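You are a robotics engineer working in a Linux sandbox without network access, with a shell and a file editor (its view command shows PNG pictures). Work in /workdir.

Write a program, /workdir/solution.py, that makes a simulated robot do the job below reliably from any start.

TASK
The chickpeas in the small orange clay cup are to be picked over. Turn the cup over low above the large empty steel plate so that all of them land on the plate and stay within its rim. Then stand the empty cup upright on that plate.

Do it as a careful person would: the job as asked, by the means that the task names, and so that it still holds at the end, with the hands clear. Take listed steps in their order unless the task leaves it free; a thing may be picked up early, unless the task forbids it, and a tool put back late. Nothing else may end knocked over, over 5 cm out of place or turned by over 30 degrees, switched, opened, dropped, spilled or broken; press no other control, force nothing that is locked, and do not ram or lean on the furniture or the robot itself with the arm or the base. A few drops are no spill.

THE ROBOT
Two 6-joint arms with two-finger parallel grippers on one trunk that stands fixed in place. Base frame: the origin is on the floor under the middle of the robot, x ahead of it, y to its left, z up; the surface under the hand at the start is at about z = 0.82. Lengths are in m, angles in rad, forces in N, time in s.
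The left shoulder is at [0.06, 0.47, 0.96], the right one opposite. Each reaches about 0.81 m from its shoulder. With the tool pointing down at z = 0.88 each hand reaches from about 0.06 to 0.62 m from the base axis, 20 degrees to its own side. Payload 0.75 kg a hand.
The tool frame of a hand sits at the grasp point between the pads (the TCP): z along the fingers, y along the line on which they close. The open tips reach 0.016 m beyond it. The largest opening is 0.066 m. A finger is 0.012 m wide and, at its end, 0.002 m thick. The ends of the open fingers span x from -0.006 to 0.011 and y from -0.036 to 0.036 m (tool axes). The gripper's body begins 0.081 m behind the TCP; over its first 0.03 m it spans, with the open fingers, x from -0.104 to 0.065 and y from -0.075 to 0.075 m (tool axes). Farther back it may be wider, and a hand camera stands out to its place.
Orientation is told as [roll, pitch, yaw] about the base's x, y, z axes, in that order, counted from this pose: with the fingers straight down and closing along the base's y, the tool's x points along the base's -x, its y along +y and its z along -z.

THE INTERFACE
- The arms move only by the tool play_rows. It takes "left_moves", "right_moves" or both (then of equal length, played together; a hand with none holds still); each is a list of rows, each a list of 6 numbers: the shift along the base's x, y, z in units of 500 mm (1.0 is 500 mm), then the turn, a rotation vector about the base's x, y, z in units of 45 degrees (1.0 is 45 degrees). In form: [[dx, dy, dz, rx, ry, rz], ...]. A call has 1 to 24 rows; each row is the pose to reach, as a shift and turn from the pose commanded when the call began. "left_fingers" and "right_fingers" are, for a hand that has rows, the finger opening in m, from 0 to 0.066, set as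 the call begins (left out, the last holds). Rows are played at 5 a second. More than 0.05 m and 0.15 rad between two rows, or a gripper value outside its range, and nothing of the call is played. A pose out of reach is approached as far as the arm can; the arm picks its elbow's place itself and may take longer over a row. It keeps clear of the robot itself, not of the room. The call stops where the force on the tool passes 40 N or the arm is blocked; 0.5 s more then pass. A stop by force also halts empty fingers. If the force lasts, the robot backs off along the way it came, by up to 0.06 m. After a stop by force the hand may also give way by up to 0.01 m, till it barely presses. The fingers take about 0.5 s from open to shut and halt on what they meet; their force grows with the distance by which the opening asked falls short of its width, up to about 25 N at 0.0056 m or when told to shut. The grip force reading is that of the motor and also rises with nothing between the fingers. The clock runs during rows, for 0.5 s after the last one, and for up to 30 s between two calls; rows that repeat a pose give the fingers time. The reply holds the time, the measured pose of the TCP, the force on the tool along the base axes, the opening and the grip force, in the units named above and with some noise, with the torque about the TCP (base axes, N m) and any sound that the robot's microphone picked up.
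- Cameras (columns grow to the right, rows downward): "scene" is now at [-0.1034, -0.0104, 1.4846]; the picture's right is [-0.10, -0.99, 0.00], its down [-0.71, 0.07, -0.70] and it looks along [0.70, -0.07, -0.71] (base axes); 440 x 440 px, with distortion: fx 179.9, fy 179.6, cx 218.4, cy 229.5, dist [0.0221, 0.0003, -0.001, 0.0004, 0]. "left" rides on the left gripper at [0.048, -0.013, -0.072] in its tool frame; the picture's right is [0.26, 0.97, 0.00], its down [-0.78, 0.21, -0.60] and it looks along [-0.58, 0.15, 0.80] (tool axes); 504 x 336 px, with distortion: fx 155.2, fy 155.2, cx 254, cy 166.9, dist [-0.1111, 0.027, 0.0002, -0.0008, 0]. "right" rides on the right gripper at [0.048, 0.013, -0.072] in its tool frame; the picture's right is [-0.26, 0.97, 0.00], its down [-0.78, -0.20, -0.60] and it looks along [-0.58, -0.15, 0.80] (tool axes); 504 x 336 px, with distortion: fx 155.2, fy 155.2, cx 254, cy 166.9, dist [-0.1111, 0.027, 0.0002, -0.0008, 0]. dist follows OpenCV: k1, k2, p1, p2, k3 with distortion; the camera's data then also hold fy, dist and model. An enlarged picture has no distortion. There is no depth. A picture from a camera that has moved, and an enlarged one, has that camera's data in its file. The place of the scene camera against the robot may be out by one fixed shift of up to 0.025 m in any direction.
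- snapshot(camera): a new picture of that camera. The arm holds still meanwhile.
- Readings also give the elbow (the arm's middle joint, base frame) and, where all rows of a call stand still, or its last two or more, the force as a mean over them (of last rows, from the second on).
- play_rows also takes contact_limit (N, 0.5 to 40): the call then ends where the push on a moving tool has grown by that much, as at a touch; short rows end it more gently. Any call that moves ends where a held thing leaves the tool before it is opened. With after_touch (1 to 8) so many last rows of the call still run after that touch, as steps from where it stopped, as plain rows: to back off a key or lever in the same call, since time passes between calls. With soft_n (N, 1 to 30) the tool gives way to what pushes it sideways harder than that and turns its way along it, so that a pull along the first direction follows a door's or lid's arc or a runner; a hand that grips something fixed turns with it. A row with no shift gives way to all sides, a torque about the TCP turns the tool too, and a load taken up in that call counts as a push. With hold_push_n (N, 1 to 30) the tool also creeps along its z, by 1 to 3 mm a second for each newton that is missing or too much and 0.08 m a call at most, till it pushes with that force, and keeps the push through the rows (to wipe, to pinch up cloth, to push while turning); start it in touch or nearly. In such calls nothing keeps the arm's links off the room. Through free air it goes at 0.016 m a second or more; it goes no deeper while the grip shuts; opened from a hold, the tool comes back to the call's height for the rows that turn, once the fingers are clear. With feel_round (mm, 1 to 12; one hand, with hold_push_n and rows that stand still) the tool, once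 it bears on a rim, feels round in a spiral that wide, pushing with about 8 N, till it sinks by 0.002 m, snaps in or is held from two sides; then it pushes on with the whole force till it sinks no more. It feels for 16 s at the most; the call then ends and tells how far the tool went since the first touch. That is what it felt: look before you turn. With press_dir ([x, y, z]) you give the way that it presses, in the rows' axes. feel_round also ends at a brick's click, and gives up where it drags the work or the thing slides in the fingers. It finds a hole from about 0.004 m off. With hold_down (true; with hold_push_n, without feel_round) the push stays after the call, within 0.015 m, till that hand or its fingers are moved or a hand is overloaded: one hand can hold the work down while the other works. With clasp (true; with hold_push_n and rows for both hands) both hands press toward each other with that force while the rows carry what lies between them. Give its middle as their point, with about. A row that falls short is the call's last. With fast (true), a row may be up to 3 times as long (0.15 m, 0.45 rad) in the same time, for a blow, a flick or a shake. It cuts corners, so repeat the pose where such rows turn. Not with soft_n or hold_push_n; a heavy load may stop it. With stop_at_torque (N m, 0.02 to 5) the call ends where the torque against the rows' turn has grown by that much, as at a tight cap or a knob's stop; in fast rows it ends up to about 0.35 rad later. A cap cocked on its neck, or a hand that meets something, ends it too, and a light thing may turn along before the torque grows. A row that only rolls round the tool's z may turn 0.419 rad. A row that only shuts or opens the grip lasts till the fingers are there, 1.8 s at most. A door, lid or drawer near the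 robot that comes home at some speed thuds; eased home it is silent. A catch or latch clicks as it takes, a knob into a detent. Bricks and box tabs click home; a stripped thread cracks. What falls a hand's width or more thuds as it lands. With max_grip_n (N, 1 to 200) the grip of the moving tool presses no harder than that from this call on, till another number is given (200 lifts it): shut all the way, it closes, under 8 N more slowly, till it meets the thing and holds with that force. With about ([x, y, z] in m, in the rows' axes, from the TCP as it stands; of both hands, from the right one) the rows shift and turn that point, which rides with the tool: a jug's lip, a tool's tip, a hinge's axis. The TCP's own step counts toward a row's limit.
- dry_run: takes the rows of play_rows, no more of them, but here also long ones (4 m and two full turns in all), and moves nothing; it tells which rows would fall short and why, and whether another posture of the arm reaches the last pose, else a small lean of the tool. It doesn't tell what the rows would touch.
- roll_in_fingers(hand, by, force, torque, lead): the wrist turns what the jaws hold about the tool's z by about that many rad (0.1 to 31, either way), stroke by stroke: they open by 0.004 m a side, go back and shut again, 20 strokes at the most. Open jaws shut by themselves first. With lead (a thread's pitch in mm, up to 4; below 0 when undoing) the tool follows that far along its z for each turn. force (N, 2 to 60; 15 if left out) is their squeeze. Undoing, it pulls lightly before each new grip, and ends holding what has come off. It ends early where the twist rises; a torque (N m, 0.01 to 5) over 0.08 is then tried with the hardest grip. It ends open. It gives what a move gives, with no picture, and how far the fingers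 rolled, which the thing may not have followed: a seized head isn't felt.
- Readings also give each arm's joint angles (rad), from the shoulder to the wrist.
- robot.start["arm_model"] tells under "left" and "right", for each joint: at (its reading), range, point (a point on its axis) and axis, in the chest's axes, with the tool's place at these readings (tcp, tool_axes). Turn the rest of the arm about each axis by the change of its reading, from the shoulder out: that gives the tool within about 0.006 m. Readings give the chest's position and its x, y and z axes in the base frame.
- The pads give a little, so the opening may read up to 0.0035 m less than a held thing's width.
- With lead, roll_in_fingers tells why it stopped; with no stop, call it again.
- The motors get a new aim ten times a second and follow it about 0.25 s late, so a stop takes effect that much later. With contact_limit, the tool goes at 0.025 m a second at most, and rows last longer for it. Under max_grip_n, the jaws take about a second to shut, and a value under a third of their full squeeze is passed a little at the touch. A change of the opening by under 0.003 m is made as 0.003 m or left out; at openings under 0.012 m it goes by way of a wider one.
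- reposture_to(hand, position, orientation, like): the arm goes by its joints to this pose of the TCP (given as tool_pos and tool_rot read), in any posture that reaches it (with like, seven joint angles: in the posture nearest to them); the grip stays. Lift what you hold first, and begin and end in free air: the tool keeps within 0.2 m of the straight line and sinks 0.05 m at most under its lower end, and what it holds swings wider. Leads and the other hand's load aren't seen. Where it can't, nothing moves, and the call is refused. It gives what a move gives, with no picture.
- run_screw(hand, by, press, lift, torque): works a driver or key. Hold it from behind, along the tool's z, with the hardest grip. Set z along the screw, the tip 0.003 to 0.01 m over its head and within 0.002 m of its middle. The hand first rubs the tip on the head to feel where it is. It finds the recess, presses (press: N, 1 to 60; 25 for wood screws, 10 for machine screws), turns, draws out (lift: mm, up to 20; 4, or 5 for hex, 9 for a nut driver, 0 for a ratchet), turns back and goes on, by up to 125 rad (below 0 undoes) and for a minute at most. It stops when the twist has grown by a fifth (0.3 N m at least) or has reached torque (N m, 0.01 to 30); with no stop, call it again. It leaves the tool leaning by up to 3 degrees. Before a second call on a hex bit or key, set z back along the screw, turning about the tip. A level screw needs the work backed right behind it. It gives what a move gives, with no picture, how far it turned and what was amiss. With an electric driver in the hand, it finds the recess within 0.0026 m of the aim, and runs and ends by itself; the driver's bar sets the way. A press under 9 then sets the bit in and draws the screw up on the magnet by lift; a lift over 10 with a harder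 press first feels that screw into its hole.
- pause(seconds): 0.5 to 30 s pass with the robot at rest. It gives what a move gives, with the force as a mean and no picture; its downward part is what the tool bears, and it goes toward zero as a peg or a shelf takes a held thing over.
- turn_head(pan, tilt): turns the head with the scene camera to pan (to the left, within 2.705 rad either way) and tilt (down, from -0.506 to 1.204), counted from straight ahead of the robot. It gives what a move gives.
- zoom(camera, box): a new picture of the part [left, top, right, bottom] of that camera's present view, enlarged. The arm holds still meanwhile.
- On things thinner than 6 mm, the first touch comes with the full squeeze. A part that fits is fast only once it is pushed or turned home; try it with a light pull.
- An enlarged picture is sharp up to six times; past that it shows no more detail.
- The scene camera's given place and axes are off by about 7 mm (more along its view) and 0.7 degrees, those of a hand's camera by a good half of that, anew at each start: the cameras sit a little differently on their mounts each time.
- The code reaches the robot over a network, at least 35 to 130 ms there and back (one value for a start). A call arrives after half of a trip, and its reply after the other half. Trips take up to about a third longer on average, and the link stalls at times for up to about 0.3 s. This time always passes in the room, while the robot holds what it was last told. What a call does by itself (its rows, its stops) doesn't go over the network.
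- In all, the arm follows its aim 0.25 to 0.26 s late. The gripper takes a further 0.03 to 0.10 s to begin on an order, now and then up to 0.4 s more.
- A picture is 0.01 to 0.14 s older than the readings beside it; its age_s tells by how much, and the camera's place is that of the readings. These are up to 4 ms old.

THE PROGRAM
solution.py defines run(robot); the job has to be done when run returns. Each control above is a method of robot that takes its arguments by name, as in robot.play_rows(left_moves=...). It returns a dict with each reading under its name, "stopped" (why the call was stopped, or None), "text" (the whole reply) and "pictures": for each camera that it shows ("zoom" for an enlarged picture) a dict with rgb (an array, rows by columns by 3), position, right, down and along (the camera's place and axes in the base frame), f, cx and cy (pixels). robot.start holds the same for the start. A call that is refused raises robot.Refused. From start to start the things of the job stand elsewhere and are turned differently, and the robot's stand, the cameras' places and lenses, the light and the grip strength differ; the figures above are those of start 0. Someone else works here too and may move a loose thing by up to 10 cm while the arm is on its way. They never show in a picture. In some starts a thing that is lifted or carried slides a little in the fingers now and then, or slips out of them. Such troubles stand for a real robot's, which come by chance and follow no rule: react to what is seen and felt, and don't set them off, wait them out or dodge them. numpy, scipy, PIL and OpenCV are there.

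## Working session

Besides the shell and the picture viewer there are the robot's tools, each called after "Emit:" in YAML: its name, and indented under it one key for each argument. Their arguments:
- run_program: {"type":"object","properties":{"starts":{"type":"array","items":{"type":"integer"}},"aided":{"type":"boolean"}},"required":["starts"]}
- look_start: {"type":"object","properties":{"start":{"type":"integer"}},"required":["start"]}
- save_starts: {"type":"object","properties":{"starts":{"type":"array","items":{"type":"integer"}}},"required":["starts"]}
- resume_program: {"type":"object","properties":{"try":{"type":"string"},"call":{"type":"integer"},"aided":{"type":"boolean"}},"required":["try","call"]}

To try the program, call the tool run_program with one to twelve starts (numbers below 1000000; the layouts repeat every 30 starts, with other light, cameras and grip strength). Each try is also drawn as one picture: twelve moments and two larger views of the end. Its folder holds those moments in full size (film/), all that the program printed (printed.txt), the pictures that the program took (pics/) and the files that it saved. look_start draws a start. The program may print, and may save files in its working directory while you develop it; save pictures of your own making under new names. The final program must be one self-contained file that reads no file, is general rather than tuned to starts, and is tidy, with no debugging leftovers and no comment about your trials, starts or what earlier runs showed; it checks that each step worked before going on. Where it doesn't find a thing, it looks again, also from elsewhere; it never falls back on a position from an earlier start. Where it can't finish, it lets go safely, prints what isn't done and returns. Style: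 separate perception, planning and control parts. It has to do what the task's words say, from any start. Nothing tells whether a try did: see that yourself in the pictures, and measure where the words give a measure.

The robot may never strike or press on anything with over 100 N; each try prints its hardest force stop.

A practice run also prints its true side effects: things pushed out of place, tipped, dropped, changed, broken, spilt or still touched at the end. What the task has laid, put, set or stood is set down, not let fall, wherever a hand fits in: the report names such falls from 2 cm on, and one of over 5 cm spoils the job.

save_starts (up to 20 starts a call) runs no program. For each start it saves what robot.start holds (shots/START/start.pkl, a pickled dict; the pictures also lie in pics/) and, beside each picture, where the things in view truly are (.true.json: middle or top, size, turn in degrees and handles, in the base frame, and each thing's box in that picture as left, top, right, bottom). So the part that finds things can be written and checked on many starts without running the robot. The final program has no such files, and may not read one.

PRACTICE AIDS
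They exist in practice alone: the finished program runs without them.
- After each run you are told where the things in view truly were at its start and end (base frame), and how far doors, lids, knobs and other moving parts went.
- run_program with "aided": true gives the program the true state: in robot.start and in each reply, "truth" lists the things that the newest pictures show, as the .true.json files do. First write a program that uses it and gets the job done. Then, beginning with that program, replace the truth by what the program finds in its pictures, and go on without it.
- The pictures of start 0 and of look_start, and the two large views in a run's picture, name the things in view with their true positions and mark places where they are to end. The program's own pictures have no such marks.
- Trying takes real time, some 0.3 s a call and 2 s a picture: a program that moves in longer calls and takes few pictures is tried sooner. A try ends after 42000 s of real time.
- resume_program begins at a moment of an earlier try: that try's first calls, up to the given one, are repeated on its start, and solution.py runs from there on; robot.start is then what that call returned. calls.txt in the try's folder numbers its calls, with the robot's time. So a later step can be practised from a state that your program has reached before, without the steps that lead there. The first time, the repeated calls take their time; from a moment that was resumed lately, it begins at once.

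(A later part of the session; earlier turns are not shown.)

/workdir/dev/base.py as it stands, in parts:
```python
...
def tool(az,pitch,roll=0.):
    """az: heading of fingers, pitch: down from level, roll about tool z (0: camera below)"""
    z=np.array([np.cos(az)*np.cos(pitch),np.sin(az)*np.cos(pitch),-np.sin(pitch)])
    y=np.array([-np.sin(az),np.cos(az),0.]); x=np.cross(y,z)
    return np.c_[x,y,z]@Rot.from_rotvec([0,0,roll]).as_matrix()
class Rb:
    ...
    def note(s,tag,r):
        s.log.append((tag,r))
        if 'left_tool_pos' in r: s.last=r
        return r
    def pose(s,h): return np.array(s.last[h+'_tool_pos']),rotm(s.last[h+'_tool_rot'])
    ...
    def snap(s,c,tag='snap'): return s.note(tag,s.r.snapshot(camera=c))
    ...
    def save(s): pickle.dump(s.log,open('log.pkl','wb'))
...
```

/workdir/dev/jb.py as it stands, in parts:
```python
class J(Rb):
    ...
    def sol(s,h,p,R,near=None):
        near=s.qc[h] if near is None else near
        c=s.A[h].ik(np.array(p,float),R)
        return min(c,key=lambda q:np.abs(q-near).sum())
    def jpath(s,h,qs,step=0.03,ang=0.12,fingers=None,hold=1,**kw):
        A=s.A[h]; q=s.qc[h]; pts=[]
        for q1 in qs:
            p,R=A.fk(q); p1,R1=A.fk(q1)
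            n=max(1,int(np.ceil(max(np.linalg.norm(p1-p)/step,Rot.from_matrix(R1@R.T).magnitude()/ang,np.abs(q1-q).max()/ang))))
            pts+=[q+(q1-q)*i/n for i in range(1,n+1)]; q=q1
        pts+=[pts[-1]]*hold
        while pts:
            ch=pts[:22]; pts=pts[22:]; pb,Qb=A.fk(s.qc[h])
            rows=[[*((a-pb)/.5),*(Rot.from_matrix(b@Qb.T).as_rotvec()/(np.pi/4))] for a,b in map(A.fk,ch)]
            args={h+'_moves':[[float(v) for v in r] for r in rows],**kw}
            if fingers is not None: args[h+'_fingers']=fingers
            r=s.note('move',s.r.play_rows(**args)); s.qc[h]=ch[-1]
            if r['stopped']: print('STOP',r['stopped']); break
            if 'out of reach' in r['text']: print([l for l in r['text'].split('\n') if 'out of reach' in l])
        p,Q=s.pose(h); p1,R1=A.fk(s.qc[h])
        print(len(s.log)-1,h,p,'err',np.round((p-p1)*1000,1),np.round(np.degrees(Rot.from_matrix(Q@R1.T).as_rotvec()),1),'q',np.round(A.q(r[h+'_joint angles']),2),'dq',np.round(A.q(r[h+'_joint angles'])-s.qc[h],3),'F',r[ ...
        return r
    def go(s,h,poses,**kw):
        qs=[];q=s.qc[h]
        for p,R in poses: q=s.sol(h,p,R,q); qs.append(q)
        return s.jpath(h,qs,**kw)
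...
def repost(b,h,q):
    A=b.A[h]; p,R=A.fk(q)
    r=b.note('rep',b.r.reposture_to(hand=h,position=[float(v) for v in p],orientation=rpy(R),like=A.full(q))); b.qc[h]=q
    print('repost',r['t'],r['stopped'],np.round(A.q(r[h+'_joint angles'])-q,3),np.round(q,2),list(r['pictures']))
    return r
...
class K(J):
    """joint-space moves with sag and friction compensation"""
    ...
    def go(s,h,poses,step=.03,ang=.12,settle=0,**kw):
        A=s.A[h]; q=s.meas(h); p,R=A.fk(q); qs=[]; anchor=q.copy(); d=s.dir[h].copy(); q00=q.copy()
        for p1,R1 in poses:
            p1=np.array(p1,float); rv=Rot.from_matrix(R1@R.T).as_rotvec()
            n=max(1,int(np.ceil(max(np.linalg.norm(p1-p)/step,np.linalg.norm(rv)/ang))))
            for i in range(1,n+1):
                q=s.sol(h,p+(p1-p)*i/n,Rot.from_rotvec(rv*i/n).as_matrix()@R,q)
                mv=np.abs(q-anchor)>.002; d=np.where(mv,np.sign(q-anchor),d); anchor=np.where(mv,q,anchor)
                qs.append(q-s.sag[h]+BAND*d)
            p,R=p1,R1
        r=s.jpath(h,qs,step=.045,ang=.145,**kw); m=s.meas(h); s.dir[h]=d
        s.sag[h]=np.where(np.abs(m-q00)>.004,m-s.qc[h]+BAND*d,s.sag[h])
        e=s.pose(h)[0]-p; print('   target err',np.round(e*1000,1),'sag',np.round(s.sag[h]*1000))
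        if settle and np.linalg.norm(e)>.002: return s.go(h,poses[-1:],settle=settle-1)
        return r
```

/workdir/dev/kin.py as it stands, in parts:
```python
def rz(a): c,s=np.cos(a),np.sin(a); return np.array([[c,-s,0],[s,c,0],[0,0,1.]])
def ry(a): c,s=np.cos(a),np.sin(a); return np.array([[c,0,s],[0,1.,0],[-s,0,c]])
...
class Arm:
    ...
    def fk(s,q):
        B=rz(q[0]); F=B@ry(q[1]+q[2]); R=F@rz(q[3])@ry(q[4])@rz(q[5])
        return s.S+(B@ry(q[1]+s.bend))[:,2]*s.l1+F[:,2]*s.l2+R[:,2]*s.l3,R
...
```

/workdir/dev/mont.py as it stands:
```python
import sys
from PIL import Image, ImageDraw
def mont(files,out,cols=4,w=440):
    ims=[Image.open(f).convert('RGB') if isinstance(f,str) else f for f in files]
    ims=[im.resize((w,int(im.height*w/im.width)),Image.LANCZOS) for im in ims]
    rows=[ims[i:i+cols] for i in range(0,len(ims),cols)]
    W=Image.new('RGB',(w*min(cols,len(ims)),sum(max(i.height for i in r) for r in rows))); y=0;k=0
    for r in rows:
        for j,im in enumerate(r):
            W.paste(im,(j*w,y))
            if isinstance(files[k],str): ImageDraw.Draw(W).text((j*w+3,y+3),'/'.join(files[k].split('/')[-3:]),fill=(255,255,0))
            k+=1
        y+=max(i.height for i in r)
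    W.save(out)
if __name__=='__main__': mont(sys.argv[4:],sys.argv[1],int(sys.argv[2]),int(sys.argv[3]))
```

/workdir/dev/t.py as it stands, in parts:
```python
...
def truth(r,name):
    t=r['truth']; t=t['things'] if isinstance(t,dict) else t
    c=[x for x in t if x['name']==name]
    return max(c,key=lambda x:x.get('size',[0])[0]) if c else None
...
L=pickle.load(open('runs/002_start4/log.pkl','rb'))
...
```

Emit:
run_program:
  starts: [4,8,19]
  aided: true

```text
start 4: the program ran to its end; ended at 153 s after 75 calls; force stops 0; side effects: clay cup is still touched; picture: runs/006_start4/film.png
truly, at the start (base frame, m): clay cup middle [0.416, -0.165, 0.855], turned 160.0 degrees; thali plate middle [0.414, 0.073, 0.833], turned 77.0 degrees; hand mill crank middle [0.64, 0.216, 0.898], turned to -0.0 degrees (shut 0.0, open 360.0)
truly, at the end (base frame, m): clay cup middle [0.373, -0.173, 1.03], turned -130.0 degrees; thali plate middle [0.414, 0.073, 0.833], turned 77.0 degrees; puri press lid middle [0.551, -0.39, 0.857], turned to -0.0 degrees (shut 0.0, open 105.0); churn crank middle [0.73, -0.104, 1.022], turned to -0.0 degrees (shut 0.0, open 360.0); utensil drawer middle [0.493, -0.25, 0.679], slid to 0.0 (shut 0.0, open 0.336); churn pot middle [0.7, -0.05, 0.906], turned 180.0 degrees; churn paddle middle [0.7, -0.05, 0.889], turned to -0.0 degrees (shut 0.0, open 360.0); churn head middle [0.752, -0.05, 1.066], slid to -0.0 (shut 0.0, open 0.14); stove right knob middle [0.093, 0.769, 0.875], turned to -0.0 degrees (shut 0.0, open 150.0)
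truly, parts that move: hand mill crank turns from 0 (shut) to 360 (open) degrees: -0 at the start, -0 to -0 on the way, -0 at the end; puri press lid turns from 0 (shut) to 105 (open) degrees: -0 at the start, -0 to -0 on the way, -0 at the end; utensil drawer slides from 0 (shut) to 336 (open) mm: 0 at the start, 0 to 0 on the way, 0 at the end; churn crank turns from 0 (shut) to 360 (open) degrees: -0 at the start, -0 to -0 on the way, -0 at the end; churn paddle turns from 0 (shut) to 360 (open) degrees: -0 at the start, -0 to -0 on the way, -0 at the end; churn head slides from 0 (shut) to 140 (open) mm: -0 at the start, -0 to -0 on the way, -0 at the end; masala drawer slides from 0 (shut) to 336 (open) mm: 0 at the start, 0 to 0 on the way, 0 at the end; stove right knob turns from 0 (shut) to 150 (open) degrees: -0 at the start, -0 to -0 on the way, -0 at the end
 0.004 -0.01   0.     0.005] F [0.5, 0.3, 3.9] gap 0.0549 31.8
   target err [-1.8  0.5  1. ] sag [ 2. 15. 10. -2. -5. -1.]
66 right [0.4847 0.017  0.9841] err [ -2.4  -2.9 -12.5] [-1.2  0.9  0.5] q [ 0.72  0.56  1.3   0.91  0.57 -1.72] dq [-0.003  0.008  0.015 -0.004  0.008 -0.006] F [-13.6, -13.0, -1.0] gap 0.0549 32.5
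   target err [-0.7 -0.8 -4.1] sag [  0.  20.   9. -12.   3.   0.]
67 right [0.4251 0.0181 0.9841] err [ -0.2  -2.4 -11. ] [-0.9  0.4  0.1] q [ 0.74  0.58  1.18  0.77  0.96 -0.63] dq [-0.001  0.009  0.015 -0.004 -0.004 -0.009] F [-11.4, -9.3, -1.4] gap 0.0549 31.9
   target err [-1.3  2.4  1.9] sag [ 2. 21.  9.  4.  1. -3.]
68 right [0.4367 0.0423 0.982 ] err [  2.4   0.5 -31.3] [-2.2  2.1  0.2] q [ 0.79  0.52  1.54  1.73  0.48 -1.28] dq [-0.005  0.051 -0.004 -0.023  0.007  0.022] F [13.6, 11.5, -5.1] gap 0.0549 31.9
   target err [ 2.6 -0.2 -9.5] sag [ -2.  39.   2. -15.   2.  16.]
69 right [0.4265 0.1328 1.0141] err [  2.   -0.1 -13.5] [-1.1  0.8 -0.2] q [ 0.81  0.9   0.73  1.2   0.92 -1.89] dq [-0.002  0.017  0.002 -0.008 -0.001  0.007] F [-20.3, -21.9, -3.3] gap 0.0549 31.5
   target err [-2.6  1.4  9.6] sag [  1.  29.  -4. -16.   4.   1.]
70 right [ 0.3555 -0.0087  1.0137] err [ -0.    2.6 -24. ] [-2.   1.7  0.2] q [ 0.78  0.27  1.68  1.14  0.72 -1.4 ] dq [ 0.004  0.043 -0.001 -0.009  0.002  0.004] F [13.1, 12.9, -3.5] gap 0.0549 31.7
   target err [ 0.1 -1.3 -5.3] sag [  1.  31.   5. -17.  -3.  10.]
71 right [ 0.4909 -0.0425  1.0458] err [ -4.6  -1.5 -10.2] [-0.8  1.1  0.5] q [ 0.64  0.36  1.47  0.97  0.55 -1.09] dq [ 0.     0.001  0.02   0.001  0.011 -0.007] F [-13.3, -9.3, -1.5] gap 0.0549 31.8
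   target err [-2.4 -2.8  7.2] sag [-3. 13. 14. -7.  6. -1.]
72 right [ 0.4264 -0.1102  1.0008] err [  1.6   2.2 -22.6] [-1.4  2.3 -0.2] q [ 0.52  0.27  1.66  0.95  0.94 -1.4 ] dq [ 0.004  0.044 -0.    -0.005 -0.006  0.007] F [14.6, 10.1, -3.5] gap 0.0549 32.4
   target err [ 2.3  2.3 -7.2] sag [  1.  32.   6. -13.  -1.   1.]
73 right [ 0.3123 -0.1829  0.9993] err [  0.8  -1.  -12.6] [-1.2  1.5  0.1] q [ 0.66 -0.22  2.18  0.6   0.67 -1.68] dq [-0.004  0.029  0.005 -0.001  0.002 -0.005] F [12.1, 7.1, -0.1] gap 0.0549 32.0
   target err [-0.8 -1.2  4.5] sag [ -1.  17.  11.  -9.  -3. -11.]
74 right [ 0.374  -0.1785  1.0293] err [-0.5  0.3 -2.1] [-0.6 -0.2  0.2] q [ 0.48 -0.15  2.33  1.87  0.63 -2.75] dq [ 0.001  0.001  0.001 -0.005 -0.003 -0.006] F [-1.0, 2.4, 4.8] gap 0.0547 31.4
   target err [0.8 1.1 4.5] sag [ -2.  13.   7.   3.   2. -12.]

start 8: the program ran to its end; ended at 149 s after 74 calls; force stops 0; side effects: clay cup is still touched; picture: runs/006_start8/film.png
truly, at the start (base frame, m): clay cup middle [0.346, -0.158, 0.855], turned 93.0 degrees; thali plate middle [0.426, 0.124, 0.833], turned -100.0 degrees; puri press lid middle [0.551, -0.34, 0.857], turned to -0.0 degrees (shut 0.0, open 105.0); hand mill crank middle [0.64, 0.266, 0.898], turned to -0.0 degrees (shut 0.0, open 360.0)
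truly, at the end (base frame, m): clay cup middle [0.384, -0.17, 1.027], turned 102.0 degrees; thali plate middle [0.426, 0.124, 0.833], turned -100.0 degrees; puri press lid middle [0.551, -0.34, 0.857], turned to -0.0 degrees (shut 0.0, open 105.0); utensil drawer middle [0.493, -0.2, 0.679], slid to 0.0 (shut 0.0, open 0.336); churn crank middle [0.73, -0.054, 1.022], turned to -0.0 degrees (shut 0.0, open 360.0); churn pot middle [0.7, 0.0, 0.906], turned 180.0 degrees; churn paddle middle [0.7, 0.0, 0.889], turned to -0.0 degrees (shut 0.0, open 360.0); churn head middle [0.752, 0.0, 1.066], slid to -0.0 (shut 0.0, open 0.14)
truly, parts that move: puri press lid turns from 0 (shut) to 105 (open) degrees: -0 at the start, -0 to -0 on the way, -0 at the end; hand mill crank turns from 0 (shut) to 360 (open) degrees: -0 at the start, -0 to -0 on the way, -0 at the end; utensil drawer slides from 0 (shut) to 336 (open) mm: 0 at the start, 0 to 0 on the way, 0 at the end; churn paddle turns from 0 (shut) to 360 (open) degrees: -0 at the start, -0 to -0 on the way, -0 at the end; churn crank turns from 0 (shut) to 360 (open) degrees: -0 at the start, -0 to -0 on the way, -0 at the end; churn head slides from 0 (shut) to 140 (open) mm: -0 at the start, -0 to -0 on the way, -0 at the end; masala drawer slides from 0 (shut) to 336 (open) mm: 0 at the start, 0 to 0 on the way, 0 at the end
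 0.013  0.003 -0.01  -0.002  0.003] F [5.3, 3.1, 3.0] gap 0.0559 31.3
   target err [1.4 0.4 1.8] sag [ 0. 25.  9. -2. -7. -3.]
65 right [0.4837 0.0171 0.9904] err [ -1.9  -3.2 -12.3] [-1.1  1.1  0.2] q [ 0.72  0.56  1.3   0.91  0.57 -1.71] dq [-0.002  0.007  0.016 -0.006  0.008  0.001] F [-14.3, -13.1, -1.7] gap 0.0563 31.9
   target err [-1.7 -0.7  2.2] sag [  1.  19.  10. -14.   3.   7.]
66 right [0.4274 0.0165 0.9818] err [ -1.2  -1.8 -13.2] [-1.3  0.8  0. ] q [ 0.74  0.59  1.18  0.76  0.97 -0.63] dq [ 0.001  0.012  0.013 -0.009  0.     0.   ] F [-14.3, -11.5, -3.6] gap 0.0559 31.4
   target err [ 1.   0.8 -0.4] sag [-2. 24.  7. -1.  5.  6.]
67 right [0.4351 0.0436 0.9826] err [  2.2   1.  -31.8] [-2.2  2.1 -0.1] q [ 0.8   0.52  1.54  1.74  0.47 -1.3 ] dq [-0.002  0.051 -0.002 -0.008 -0.002  0.008] F [14.3, 12.8, -6.6] gap 0.0559 32.0
   target err [ 1.   1.1 -8.9] sag [ 1. 39.  4.  0. -7.  2.]
68 right [0.4254 0.1288 1.01  ] err [ -0.2  -2.  -15.4] [-1.3  1.  -0.4] q [ 0.81  0.89  0.77  1.2   0.92 -1.89] dq [ 0.001 -0.002  0.04   0.001 -0.01  -0.01 ] F [-20.9, -21.6, -2.6] gap 0.0559 31.5
   target err [-3.7 -2.6  5.5] sag [  4.  10.  34.  -7.  -5. -16.]
69 right [ 0.3609 -0.004   1.0181] err [ -0.6   2.5 -24.1] [-1.9  1.4  0.5] q [ 0.78  0.29  1.65  1.14  0.73 -1.4 ] dq [ 0.004  0.04   0.004 -0.005 -0.001 -0.005] F [13.1, 12.6, -1.9] gap 0.0559 31.6
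   target err [ 5.5  3.4 -0.9] sag [  1.  28.  10. -13.  -6.   1.]
70 right [ 0.4916 -0.0401  1.044 ] err [ -4.5   0.3 -12. ] [-1.   1.1  0.3] q [ 0.64  0.36  1.46  0.96  0.55 -1.07] dq [ 0.006  0.004  0.02  -0.008  0.001  0.003] F [-15.1, -10.8, -2.1] gap 0.0559 31.4
   target err [-1.7 -0.4  5.4] sag [  3.  16.  14. -16.  -4.   9.]
71 right [ 0.4254 -0.1117  1.0045] err [  1.1   2.  -21.1] [-1.3  2.  -0.2] q [ 0.51  0.26  1.66  0.96  0.95 -1.41] dq [ 0.004  0.039  0.005 -0.003 -0.007  0.001] F [14.0, 9.5, -2.8] gap 0.0559 31.4
   target err [ 1.3  0.8 -3.5] sag [  1.  27.  11. -16.  -2.  -5.]
72 right [ 0.3129 -0.1808  1.0023] err [  0.7  -0.2 -10. ] [-1.1  1.4  0.1] q [ 0.66 -0.22  2.17  0.61  0.68 -1.67] dq [-0.002  0.025 -0.001 -0.003  0.008  0.001] F [12.6, 7.8, 0.5] gap 0.0559 31.1
   target err [-0.2  0.9  7.5] sag [  1.  13.   5. -11.   3.  -5.]
73 right [ 0.3738 -0.1805  1.024 ] err [-1.3 -0.  -2.8] [-0.6  0.1  0.3] q [ 0.48 -0.14  2.34  1.87  0.62 -2.75] dq [ 0.002 -0.     0.003 -0.012 -0.006  0.003] F [0.7, 1.9, 6.2] gap 0.0559 31.3
   target err [ 0.6 -0.9 -0.8] sag [-1. 12.  9. -4. -1. -3.]

start 19: the program ran to its end; ended at 154 s after 74 calls; force stops 0; side effects: clay cup tipped; clay cup is still touched; picture: runs/006_start19/film.png
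truly, at the start (base frame, m): clay cup middle [0.431, -0.129, 0.855], turned -6.0 degrees; thali plate middle [0.427, 0.16, 0.833], turned -17.0 degrees; puri press lid middle [0.551, -0.29, 0.857], turned to -0.0 degrees (shut 0.0, open 105.0)
truly, at the end (base frame, m): clay cup middle [0.362, -0.187, 1.042], turned 73.0 degrees; thali plate middle [0.427, 0.16, 0.833], turned -17.0 degrees; puri press lid middle [0.551, -0.29, 0.857], turned to -0.0 degrees (shut 0.0, open 105.0); utensil drawer middle [0.493, -0.15, 0.679], slid to 0.0 (shut 0.0, open 0.336); churn crank middle [0.73, -0.004, 1.022], turned to -0.0 degrees (shut 0.0, open 360.0); dough ball middle [0.45, -0.54, 0.839]; churn pot middle [0.7, 0.05, 0.906], turned 180.0 degrees; churn paddle middle [0.7, 0.05, 0.889], turned to -0.0 degrees (shut 0.0, open 360.0); churn head middle [0.752, 0.05, 1.066], slid to -0.0 (shut 0.0, open 0.14)
truly, parts that move: puri press lid turns from 0 (shut) to 105 (open) degrees: -0 at the start, -0 to -0 on the way, -0 at the end; utensil drawer slides from 0 (shut) to 336 (open) mm: 0 at the start, 0 to 0 on the way, 0 at the end; churn crank turns from 0 (shut) to 360 (open) degrees: -0 at the start, -0 to -0 on the way, -0 at the end; churn paddle turns from 0 (shut) to 360 (open) degrees: -0 at the start, -0 to -0 on the way, -0 at the end; churn head slides from 0 (shut) to 140 (open) mm: -0 at the start, -0 to -0 on the way, -0 at the end; hand mill crank turns from 0 (shut) to 360 (open) degrees: -0 at the start, -0 to -0 on the way, -0 at the end; masala drawer slides from 0 (shut) to 336 (open) mm: 0 at the start, 0 to 0 on the way, 0 at the end
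36] dq [-0.005  0.017 -0.002 -0.012 -0.     0.004] F [4.1, 1.8, 2.1] gap 0.0498 28.0
   target err [ 3.4  1.4 -2.7] sag [-2. 29.  4. -4. -5. -2.]
65 right [0.482  0.0179 0.9906] err [ -2.   -2.6 -12.6] [-1.   1.   0.3] q [ 0.72  0.55  1.3   0.92  0.56 -1.72] dq [-0.003  0.009  0.017  0.003  0.003 -0.009] F [-12.9, -14.6, -0.9] gap 0.0498 27.7
   target err [-3.4  0.1  2.4] sag [-0. 21. 11. -5. -2. -3.]
66 right [0.4263 0.0166 0.9843] err [ -1.4  -1.  -10.9] [-1.1  0.3  0.1] q [ 0.74  0.58  1.18  0.75  0.97 -0.62] dq [ 0.003  0.01   0.011 -0.009 -0.004 -0.002] F [-12.6, -9.8, -1.6] gap 0.0498 27.1
   target err [-0.1  0.9  2.1] sag [-0. 22.  5. -1.  1.  4.]
67 right [0.4346 0.043  0.9792] err [  1.9   0.7 -33.5] [-2.4  1.7  0.1] q [ 0.8   0.52  1.54  1.74  0.48 -1.31] dq [-0.002  0.052  0.    -0.009 -0.     0.   ] F [13.4, 12.6, -6.1] gap 0.0498 27.5
   target err [  0.5   0.5 -12.3] sag [ 1. 40.  6. -1. -5. -6.]
68 right [0.4274 0.1305 1.0135] err [  1.4  -0.4 -13.9] [-1.1  0.9 -0.5] q [ 0.81  0.9   0.74  1.19  0.91 -1.87] dq [ 0.     0.008  0.018 -0.003 -0.01   0.002] F [-19.7, -19.3, -2.4] gap 0.0498 27.2
   target err [-1.7 -0.9  9. ] sag [  3.  20.  12. -11.  -5.  -4.]
69 right [ 0.3578 -0.0071  1.0137] err [  0.2   2.7 -25.2] [-1.7  1.7  0.4] q [ 0.78  0.28  1.67  1.16  0.73 -1.42] dq [ 0.002  0.046  0.004  0.005  0.002 -0.013] F [12.8, 12.2, -2.9] gap 0.0498 27.6
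   target err [ 2.4  0.3 -5.3] sag [-1. 34. 10. -3. -3. -7.]
70 right [ 0.4916 -0.041   1.047 ] err [ -3.7  -0.7 -11.8] [-0.9  0.9  0.5] q [ 0.64  0.36  1.46  0.96  0.54 -1.08] dq [ 0.001  0.004  0.021  0.006  0.002 -0.014] F [-13.3, -9.9, -2.6] gap 0.0498 27.0
   target err [-1.7 -1.3  8.4] sag [-2. 16. 15. -2. -3. -8.]
71 right [ 0.4248 -0.1117  1.0015] err [  1.5   1.5 -22.5] [-1.3  2.   0.1] q [ 0.52  0.27  1.66  0.95  0.96 -1.4 ] dq [ 0.003  0.044  0.002 -0.003 -0.002 -0.004] F [14.0, 10.1, -3.5] gap 0.0498 27.8
   target err [ 0.7  0.8 -6.5] sag [ -0.  32.   8. -11.   3. -10.]
72 right [ 0.3136 -0.181   1.0008] err [  1.4   0.2 -12.3] [-1.1  1.6 -0. ] q [ 0.66 -0.22  2.17  0.61  0.67 -1.68] dq [-0.006  0.033  0.002  0.008  0.003 -0.008] F [11.9, 6.0, -0.5] gap 0.0498 27.0
   target err [0.5 0.7 6. ] sag [ -3.  21.   8.  -0.  -2. -14.]
73 right [ 0.3722 -0.1791  1.0285] err [-0.6 -0.2 -2.2] [-0.6 -0.   0.2] q [ 0.48 -0.15  2.33  1.86  0.62 -2.74] dq [ 0.001  0.002  0.003 -0.007 -0.004 -0.001] F [1.7, 1.5, 5.5] gap 0.0498 27.1
   target err [-1.   0.5  3.7] sag [-2. 14.  9.  1.  1. -7.]
```

```bash
cd /workdir; cat dev/base.py dev/kin.py > dev/t.py; cat >> dev/t.py <<'E'
from scipy.optimize import least_squares
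np.set_printoptions(suppress=True,linewidth=200,precision=1)
for s in (4,8,19):
    D=pickle.load(open(f'runs/006_start{s}/D.pkl','rb')); L=pickle.load(open(f'runs/006_start{s}/log.pkl','rb'))
    A=Arm(L[0][1],'right')
    def U(q):
        B=rz(q[0]); F=B@ry(q[1]+q[2]); R=F@rz(q[3])@ry(q[4])@rz(q[5]); e=(B@ry(q[1]+A.bend))[:,2]*A.l1; w=e+F[:,2]*A.l2
        return 9.81*(.8*e[2]*.7+.75*(e[2]+w[2])/2+.7*(w+R[:,2]*.09-R[:,0]*.02)[2]+.1*(w+R[:,2]*.2)[2])
    def tau(q): return np.array([-(U(q+1e-5*e)-U(q))/1e-5 for e in np.eye(6)])
    Q=np.array([d[0] for d in D]); T=np.array([tau(q) for q in Q]); C=np.array([d[2]['centre'] for d in D]); DIR=np.array([d[1] for d in D]); TI=np.array([d[2]['tilt'] for d in D])
    def pred(x,m):
        out=[];ti=[]
        for q,t,dr in zip(Q,T,DIR):
            qq=q+m[0]*x[5:11]+m[1]*x[11:17]*t+m[2]*x[17:23]*np.tanh(t/.03)+m[3]*x[23:29]*dr
            p,R=A.fk(qq); out.append(p+R@x[:3]); a=np.array([-np.cos(.63+x[3]),x[4],-np.sin(.63+x[3])]); a/=np.linalg.norm(a); ti.append(np.degrees(np.arccos((R@a)[2])))
        return np.array(out),np.array(ti)
    print('start',s,'gaps',[r['right_finger_gap'] for t,r in L if t=='move'][4::6])
    for m in[(0,0,0,0),(1,0,0,0),(1,1,0,0),(1,0,1,0),(1,1,1,0),(1,1,1,1)]:
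        def res(x): 
            p,ti=pred(x,m); return np.r_[(p-C).ravel()*1000,(ti-TI),x[5:]*10]
        f=least_squares(res,np.zeros(29),loss='soft_l1'); r=f.fun[:3*len(D)].reshape(-1,3)
        print(m,'rms',r.std(0),f.fun[3*len(D):4*len(D)].std().round(2),'c',f.x[:3]*1000,np.degrees(f.x[3:5]),'off',np.degrees(f.x[5:11]),'flex',np.degrees(f.x[11:17]),'bl',np.degrees(f.x[17:23]),'dir',np.degrees(f.x[23:]))
    print(np.linalg.norm(r,axis=1))
E
python3 dev/t.py
```

```text
start 4 gaps [0.0659, 0.0553, 0.0551, 0.0551, 0.0549, 0.0549, 0.0549, 0.0549, 0.0549, 0.0549]
(0, 0, 0, 0) rms [4.4 2.6 2.8] 1.35 c [-6.8  2.   3.6] [1.6 2.5] off [0. 0. 0. 0. 0. 0.] flex [0. 0. 0. 0. 0. 0.] bl [0. 0. 0. 0. 0. 0.] dir [0. 0. 0. 0. 0. 0.]
(1, 0, 0, 0) rms [0.8 1.1 0.6] 0.58 c [-10.4  -1.4   5.7] [1.8 2.8] off [ 0.5 -0.4  0.9  0.4 -2.4 -0. ] flex [0. 0. 0. 0. 0. 0.] bl [0. 0. 0. 0. 0. 0.] dir [0. 0. 0. 0. 0. 0.]
(1, 1, 0, 0) rms [0.7 1.2 0.5] 0.41 c [-10.4  -1.5   7. ] [1.9 2.8] off [ 0.5 -1.1  1.4  0.4 -2.6 -0. ] flex [ 0.   0.1 -0.1  0.6  0.4  3.5] bl [0. 0. 0. 0. 0. 0.] dir [0. 0. 0. 0. 0. 0.]
(1, 0, 1, 0) rms [0.8 1.1 0.6] 0.46 c [-10.5  -1.4   5.8] [1.9 2.8] off [ 0.5 -0.2  0.4  0.4 -2.4 -0. ] flex [-0.  0. -0. -0. -0.  0.] bl [ 0.  -0.2  0.4  0.2  0.   0.4] dir [0. 0. 0. 0. 0. 0.]
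(1, 1, 1, 0) rms [0.7 1.2 0.5] 0.39 c [-10.4  -1.5   7. ] [1.9 2.8] off [ 0.5 -0.6  0.8  0.4 -2.6  0. ] flex [ 0.   0.1 -0.1  0.3  0.7 -0.3] bl [-0.  -0.6  0.8  0.1 -0.1  0.4] dir [0. 0. 0. 0. 0. 0.]
(1, 1, 1, 1) rms [0.7 1.2 0.4] 0.39 c [-10.4  -1.5   6.9] [1.9 2.8] off [ 0.5 -0.5  0.7  0.4 -2.6 -0. ] flex [ 0.   0.  -0.1  0.2  0.6 -0.3] bl [-0.  -0.5  0.7  0.2 -0.1  0.4] dir [ 0.   0.  -0.  -0.   0.1 -0.2]
[1.7 1.3 0.7 2.  1.7 0.6 1.9 1.1 1.6 1.4 1.5 1.2 1.1 1.4 0.8 1.5 1.5 1.2 0.9 1.1 2.1 0.9 1.6 2.3 1.  0.2 0.7 1.7 1.3 1.9 1.1 1.9 0.8 1.6 1.6 1.5 0.9 1.9 0.4 0.7 1.3 2.1 1.7 1.9 0.9 0.9 1.5 0.9 2.4
 0.6 1.4 0.6]
start 8 gaps [0.0563, 0.0563, 0.0563, 0.0561, 0.0561, 0.0561, 0.0559, 0.0559, 0.0563, 0.0559]
(0, 0, 0, 0) rms [5.4 2.3 4.2] 0.81 c [-3.  -8.6 13.5] [-7.3  0.9] off [0. 0. 0. 0. 0. 0.] flex [0. 0. 0. 0. 0. 0.] bl [0. 0. 0. 0. 0. 0.] dir [0. 0. 0. 0. 0. 0.]
(1, 0, 0, 0) rms [0.8 1.1 0.6] 0.6 c [-3.3  0.7 13.7] [-7.2  1.6] off [-1.2  0.2 -0.2  1.5  1.4  0. ] flex [0. 0. 0. 0. 0. 0.] bl [0. 0. 0. 0. 0. 0.] dir [0. 0. 0. 0. 0. 0.]
(1, 1, 0, 0) rms [0.7 1.1 0.6] 0.59 c [-3.1  0.7 13. ] [-7.3  1.6] off [-1.2  0.5 -0.2  1.5  1.6  0. ] flex [ 0.  -0.  -0.  -0.3 -0.3 -1. ] bl [0. 0. 0. 0. 0. 0.] dir [0. 0. 0. 0. 0. 0.]
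(1, 0, 1, 0) rms [0.8 1.1 0.6] 0.59 c [-3.2  0.7 13.7] [-7.3  1.6] off [-1.2  0.1 -0.1  1.5  1.4  0. ] flex [-0.  0.  0. -0. -0.  0.] bl [ 0.   0.1 -0.1 -0.1 -0.  -0.1] dir [0. 0. 0. 0. 0. 0.]
(1, 1, 1, 0) rms [0.7 1.1 0.6] 0.59 c [-3.1  0.7 13. ] [-7.3  1.6] off [-1.2  0.3 -0.1  1.5  1.6  0. ] flex [ 0.  -0.  -0.  -0.2 -0.6 -0.5] bl [-0.   0.3 -0.1 -0.1  0.1 -0. ] dir [0. 0. 0. 0. 0. 0.]
(1, 1, 1, 1) rms [0.7 1.1 0.6] 0.59 c [-3.2  0.7 12.8] [-7.3  1.6] off [-1.2  0.3 -0.1  1.5  1.6 -0. ] flex [-0.  -0.  -0.1 -0.2 -0.6 -0.6] bl [-0.   0.3 -0.1 -0.1  0.1 -0. ] dir [-0.  0.  0.  0. -0. -0.]
[1.7 1.  0.7 1.7 1.5 1.4 2.7 0.8 1.5 2.1 1.2 1.2 1.1 2.1 1.2 1.6 0.8 1.8 1.  1.3 2.2 0.8 1.4 1.5 1.1 1.2 1.5 1.1 1.5 2.2 1.3 1.8 0.5 1.5 1.8 1.2 1.5 0.9 1.  1.  1.4 1.7 1.5 1.3 0.9 1.6 0.5 0.7 1.3
 1.3 1.9 0.9]
start 19 gaps [0.0559, 0.0543, 0.0526, 0.0521, 0.0521, 0.0509, 0.0498, 0.0498, 0.0498, 0.0498]
(0, 0, 0, 0) rms [2.2 2.4 5.5] 4.78 c [ -5.    0.9 -13.4] [15.6  0.2] off [0. 0. 0. 0. 0. 0.] flex [0. 0. 0. 0. 0. 0.] bl [0. 0. 0. 0. 0. 0.] dir [0. 0. 0. 0. 0. 0.]
(1, 0, 0, 0) rms [2.2 2.4 4.1] 4.15 c [ -3.    3.6 -13.5] [15.   0.6] off [-0.5  0.2 -0.6  1.4  1.  -0. ] flex [0. 0. 0. 0. 0. 0.] bl [0. 0. 0. 0. 0. 0.] dir [0. 0. 0. 0. 0. 0.]
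(1, 1, 0, 0) rms [1.9 2.6 4. ] 4.06 c [ -3.3   3.6 -13.7] [14.7  0.6] off [-0.5  0.3 -1.4  1.4  1.  -0. ] flex [-0.  -0.   0.2  0.  -1.   5.3] bl [0. 0. 0. 0. 0. 0.] dir [0. 0. 0. 0. 0. 0.]
(1, 0, 1, 0) rms [2.  2.6 4. ] 3.99 c [ -3.4   3.4 -13.6] [14.3  0.7] off [-0.5  0.1 -0.3  1.4  1.   0. ] flex [ 0.  0. -0. -0. -0. -0.] bl [ 0.   0.1 -0.3  0.2 -0.1  1.1] dir [0. 0. 0. 0. 0. 0.]
(1, 1, 1, 0) rms [2.  2.5 4. ] 3.94 c [ -2.6   3.6 -13.8] [13.6  0.7] off [-0.5  0.2 -0.9  1.4  0.9 -0. ] flex [ 0.  -0.   0.3  1.2 -2.5  1.1] bl [ 0.   0.2 -0.9 -0.9  0.4  1.2] dir [0. 0. 0. 0. 0. 0.]
(1, 1, 1, 1) rms [2.  2.4 4. ] 3.9 c [ -2.2   3.8 -13.6] [13.5  0.7] off [-0.5  0.1 -1.   1.4  1.   0. ] flex [-0.   0.   0.4  1.1 -2.5  0.9] bl [ 0.   0.1 -1.  -0.8  0.4  1.4] dir [ 0.  -0.1 -0.  -0.3 -0.1 -0.5]
[ 9.9 13.4  6.8 11.6 11.6  9.9 12.2 10.7  8.1  3.6  3.7  2.1  6.6  3.   3.1  1.3  2.   4.3  1.   2.   2.3  3.1  3.1  4.4  2.3  2.7  2.3  1.4  4.2  2.2  1.5  2.8  2.1  1.2  3.7  3.9  3.8  2.4  4.
  4.1  4.8  0.7  3.4  5.9  2.2  2.4  2.1  2.1  1.8  2.5  4.3  3.6]
```

```bash
cd /workdir; cat dev/base.py dev/kin.py > dev/t.py; cat >> dev/t.py <<'E'
np.set_printoptions(suppress=True,linewidth=200,precision=1)
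L=pickle.load(open(f'runs/006_start19/log.pkl','rb')); A=Arm(L[0][1],'right'); off=np.radians([-.5,.2,-.6,1.4,1,0])
k=0
for t,r in L:
    if t=='move':
        p,R=A.fk(A.q(r['right_joint angles'])+off); c=truth(r,'clay cup'); k+=1
        if 3<k<22 or k%8==0: print(r['t'],r['right_finger_gap'],R.T@(c['centre']-p)*1000,'tilt',c['tilt'],'hand',np.degrees(np.arccos((R@[-np.cos(.63),0,-np.sin(.63)])[2])).round())
E
python3 dev/t.py; python3 dev/mont.py pics/a.png 4 440 $(for s in 4 8 19; do ls runs/006_start$s/pics/*zoom.png | sed -n '4,7p'; done)
```

```text
11.7 0.0659 [ 7.5  7.4 -2. ] tilt 0 hand 0.0
13.6 0.0559 [ 8.1  7.3 -2.1] tilt 0 hand 0.0
16.1 0.0559 [ 7.1  4.2 -1.7] tilt 1 hand 1.0
19.6 0.0553 [ 4.   3.2 -6.6] tilt 11 hand 8.0
22.2 0.0553 [ 5.8  2.5 -2.9] tilt 6 hand 9.0
24.8 0.0543 [ 1.6  5.1 -8.1] tilt 17 hand 16.0
27.2 0.0543 [ 6.8  4.9 -6.9] tilt 33 hand 32.0
29.8 0.0543 [ 7.1  6.3 -8.1] tilt 36 hand 35.0
32.0 0.0543 [ 5.3  4.6 -7. ] tilt 28 hand 27.0
34.0 0.0543 [ 6.3  4.5 -6.3] tilt 23 hand 23.0
35.9 0.0543 [ 5.8  5.3 -7. ] tilt 18 hand 17.0
37.9 0.0543 [ 4.4  6.  -8.3] tilt 25 hand 24.0
40.8 0.0526 [ -1.7   2.2 -10.6] tilt 7 hand 13.0
42.2 0.0526 [ -3.1   1.6 -10.8] tilt 14 hand 17.0
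44.4 0.0524 [ -3.2   4.3 -12.4] tilt 19 hand 13.0
46.9 0.0526 [  2.1   3.5 -10.3] tilt 25 hand 27.0
49.1 0.0521 [ -4.1   3.8 -12.2] tilt 17 hand 13.0
50.9 0.0522 [ -3.7   5.8 -12.2] tilt 18 hand 11.0
59.5 0.0521 [  0.8   6.8 -13.1] tilt 23 hand 21.0
80.5 0.0511 [ -1.7   5.1 -15.8] tilt 33 hand 30.0
102.6 0.0498 [ -3.5   5.2 -13.8] tilt 26 hand 8.0
124.2 0.0498 [ -5.2   5.  -15.1] tilt 29 hand 28.0
142.9 0.0498 [ -3.7   5.7 -12.6] tilt 42 hand 30.0
```

View /workdir/pics/a.png

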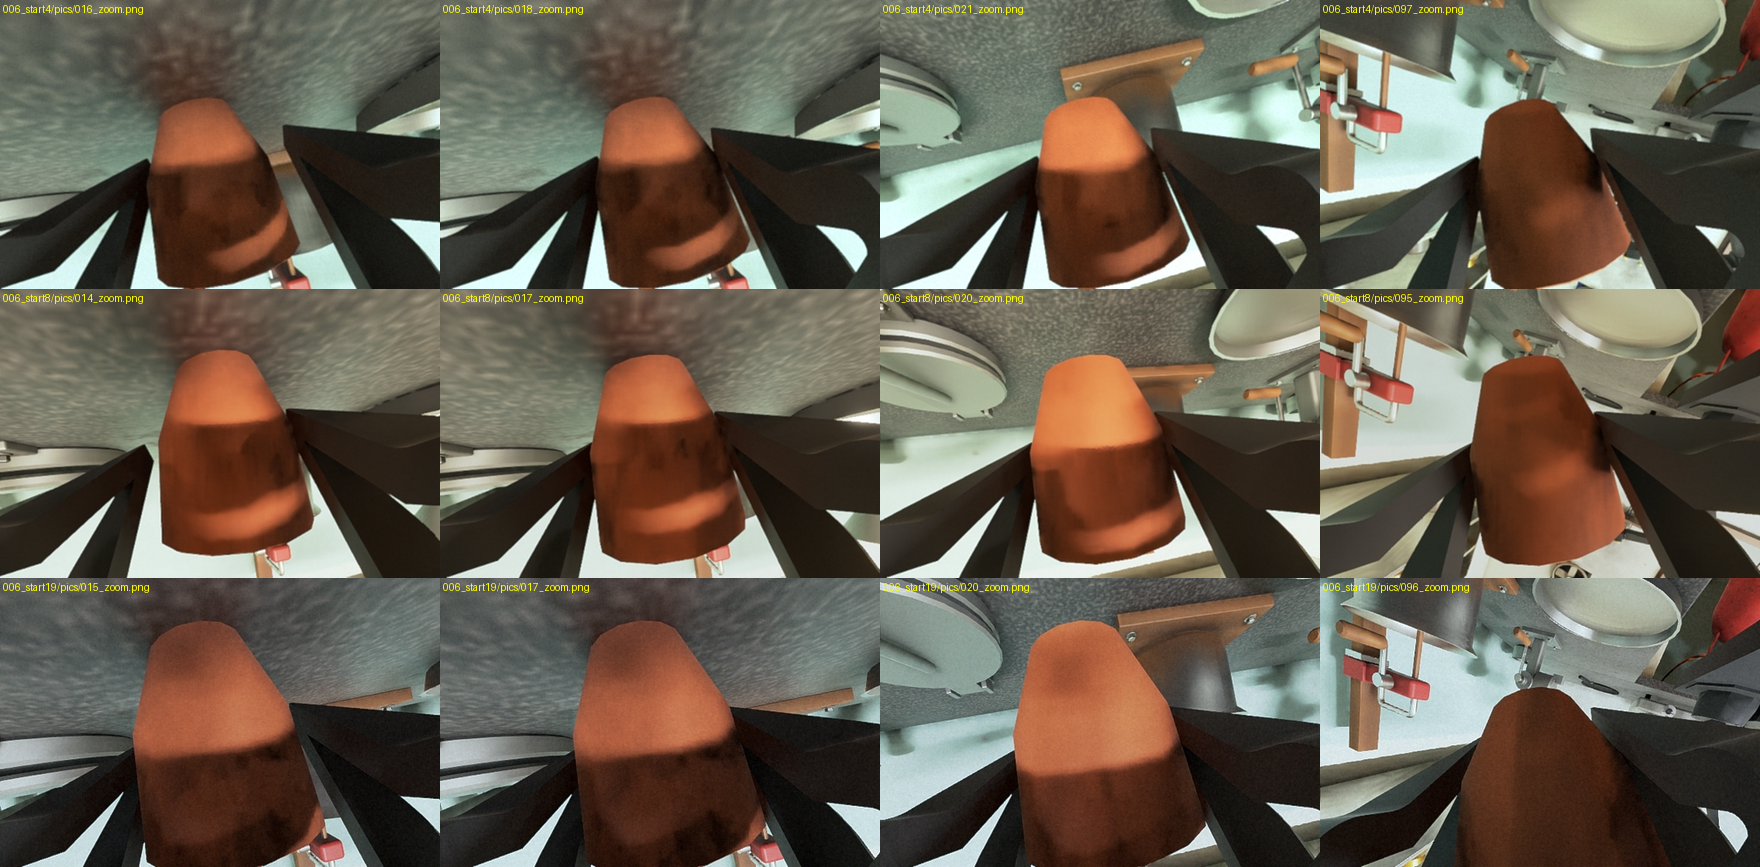

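```bash
cd /workdir
sed -i 's/^        print(len(s.log)-1,h,p/        if VERB: print(len(s.log)-1,h,p/; s/e=s.pose(h)\[0\]-p; print(/e=s.pose(h)[0]-p; VERB and print(/; s/^    print(.repost/    VERB and print('"'"'repost/' dev/jb.py; echo "VERB=False" >> dev/jb.py
cat > dev/e5.py <<'E'
def zoom_pts(b,cam,view,P,tag):
    d=np.array(P)-view['position']; z=d@view['along']; u=view['cx']+view['f']*(d@view['right'])/z; v=view['cy']+view['f']*(d@view['down'])/z
    H,W=view['rgb'].shape[:2]
    box=[int(max(0,u.min())),int(max(0,v.min())),int(min(W,u.max()+1)),int(min(H,v.max()+1))]
    return b.note(tag,b.r.zoom(camera=cam,box=box))
def ring(c,r,zs): return [[c[0]+r*np.cos(a),c[1]+r*np.sin(a),z] for a in np.linspace(0,6.28,12) for z in zs]
def run(robot):
    b=K(robot)
    cup=np.array(truth(robot.start,'clay cup')['centre'])
    for h,s in(('left',1),('right',-1)): repost(b,h,b.sol(h,[0.29,0.45*s,1.13],tool(0,1.45)))
    b.note('head',robot.turn_head(pan=0.,tilt=.88)); v=b.snap('scene','raw')['pictures']['scene']
    pl=np.array(truth(b.last,'thali plate')['centre']) if truth(b.last,'thali plate')['size'][0]>.2 else np.array(truth(b.log[-1][1],'thali plate')['centre'])
    zoom_pts(b,'scene',v,[[x,y,.82] for x in(.25,.75) for y in(-.48,.48)],'over')
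    zoom_pts(b,'scene',v,ring(pl,.16,[.846]),'plate')
    zoom_pts(b,'scene',v,ring(cup,.22,[.82]),'cup')
    h='left' if np.hypot(cup[0]-.06,cup[1]-.47)<.72 else 'right'; s=1 if h=='left' else -1
    a0=np.arctan2(cup[1]-.47*s,cup[0]-.06); az=a0+.45 if h=='left' else -.2
    th=np.radians(36); Q=tool(az,th); f=np.array([np.cos(az),np.sin(az),0]); f0=np.array([np.cos(a0),np.sin(a0),0])
    def look(tag):
        v=b.snap(h,tag)['pictures'][h]; zoom_pts(b,h,v,ring(cup,.06,[.80,.91]),tag+'z'); return v
    repost(b,h,b.sol(h,cup-f0*0.13+[0,0,0.15],tool(a0,1.2))); look('A')
    b.go(h,[(cup-f*0.08+[0,0,0.15],tool(az,.9)),(cup-f*0.08+[0,0,0.09],Q)]); v=look('B')
    p,R=b.pose(h); zoom_pts(b,h,v,[p+R@[x,y,z] for x in(-.02,.03) for y in(-.055,.055) for z in(0,.02)],'tips')
    b.go(h,[(cup-f*0.06+[0,0,0.022],Q)],step=.015); look('C')
    b.save(); print(h,[r['stopped'] for t,r in b.log if r['stopped']])
E
cat dev/base.py dev/kin.py dev/jb.py dev/e5.py > solution.py
```

```text
(no output)
```

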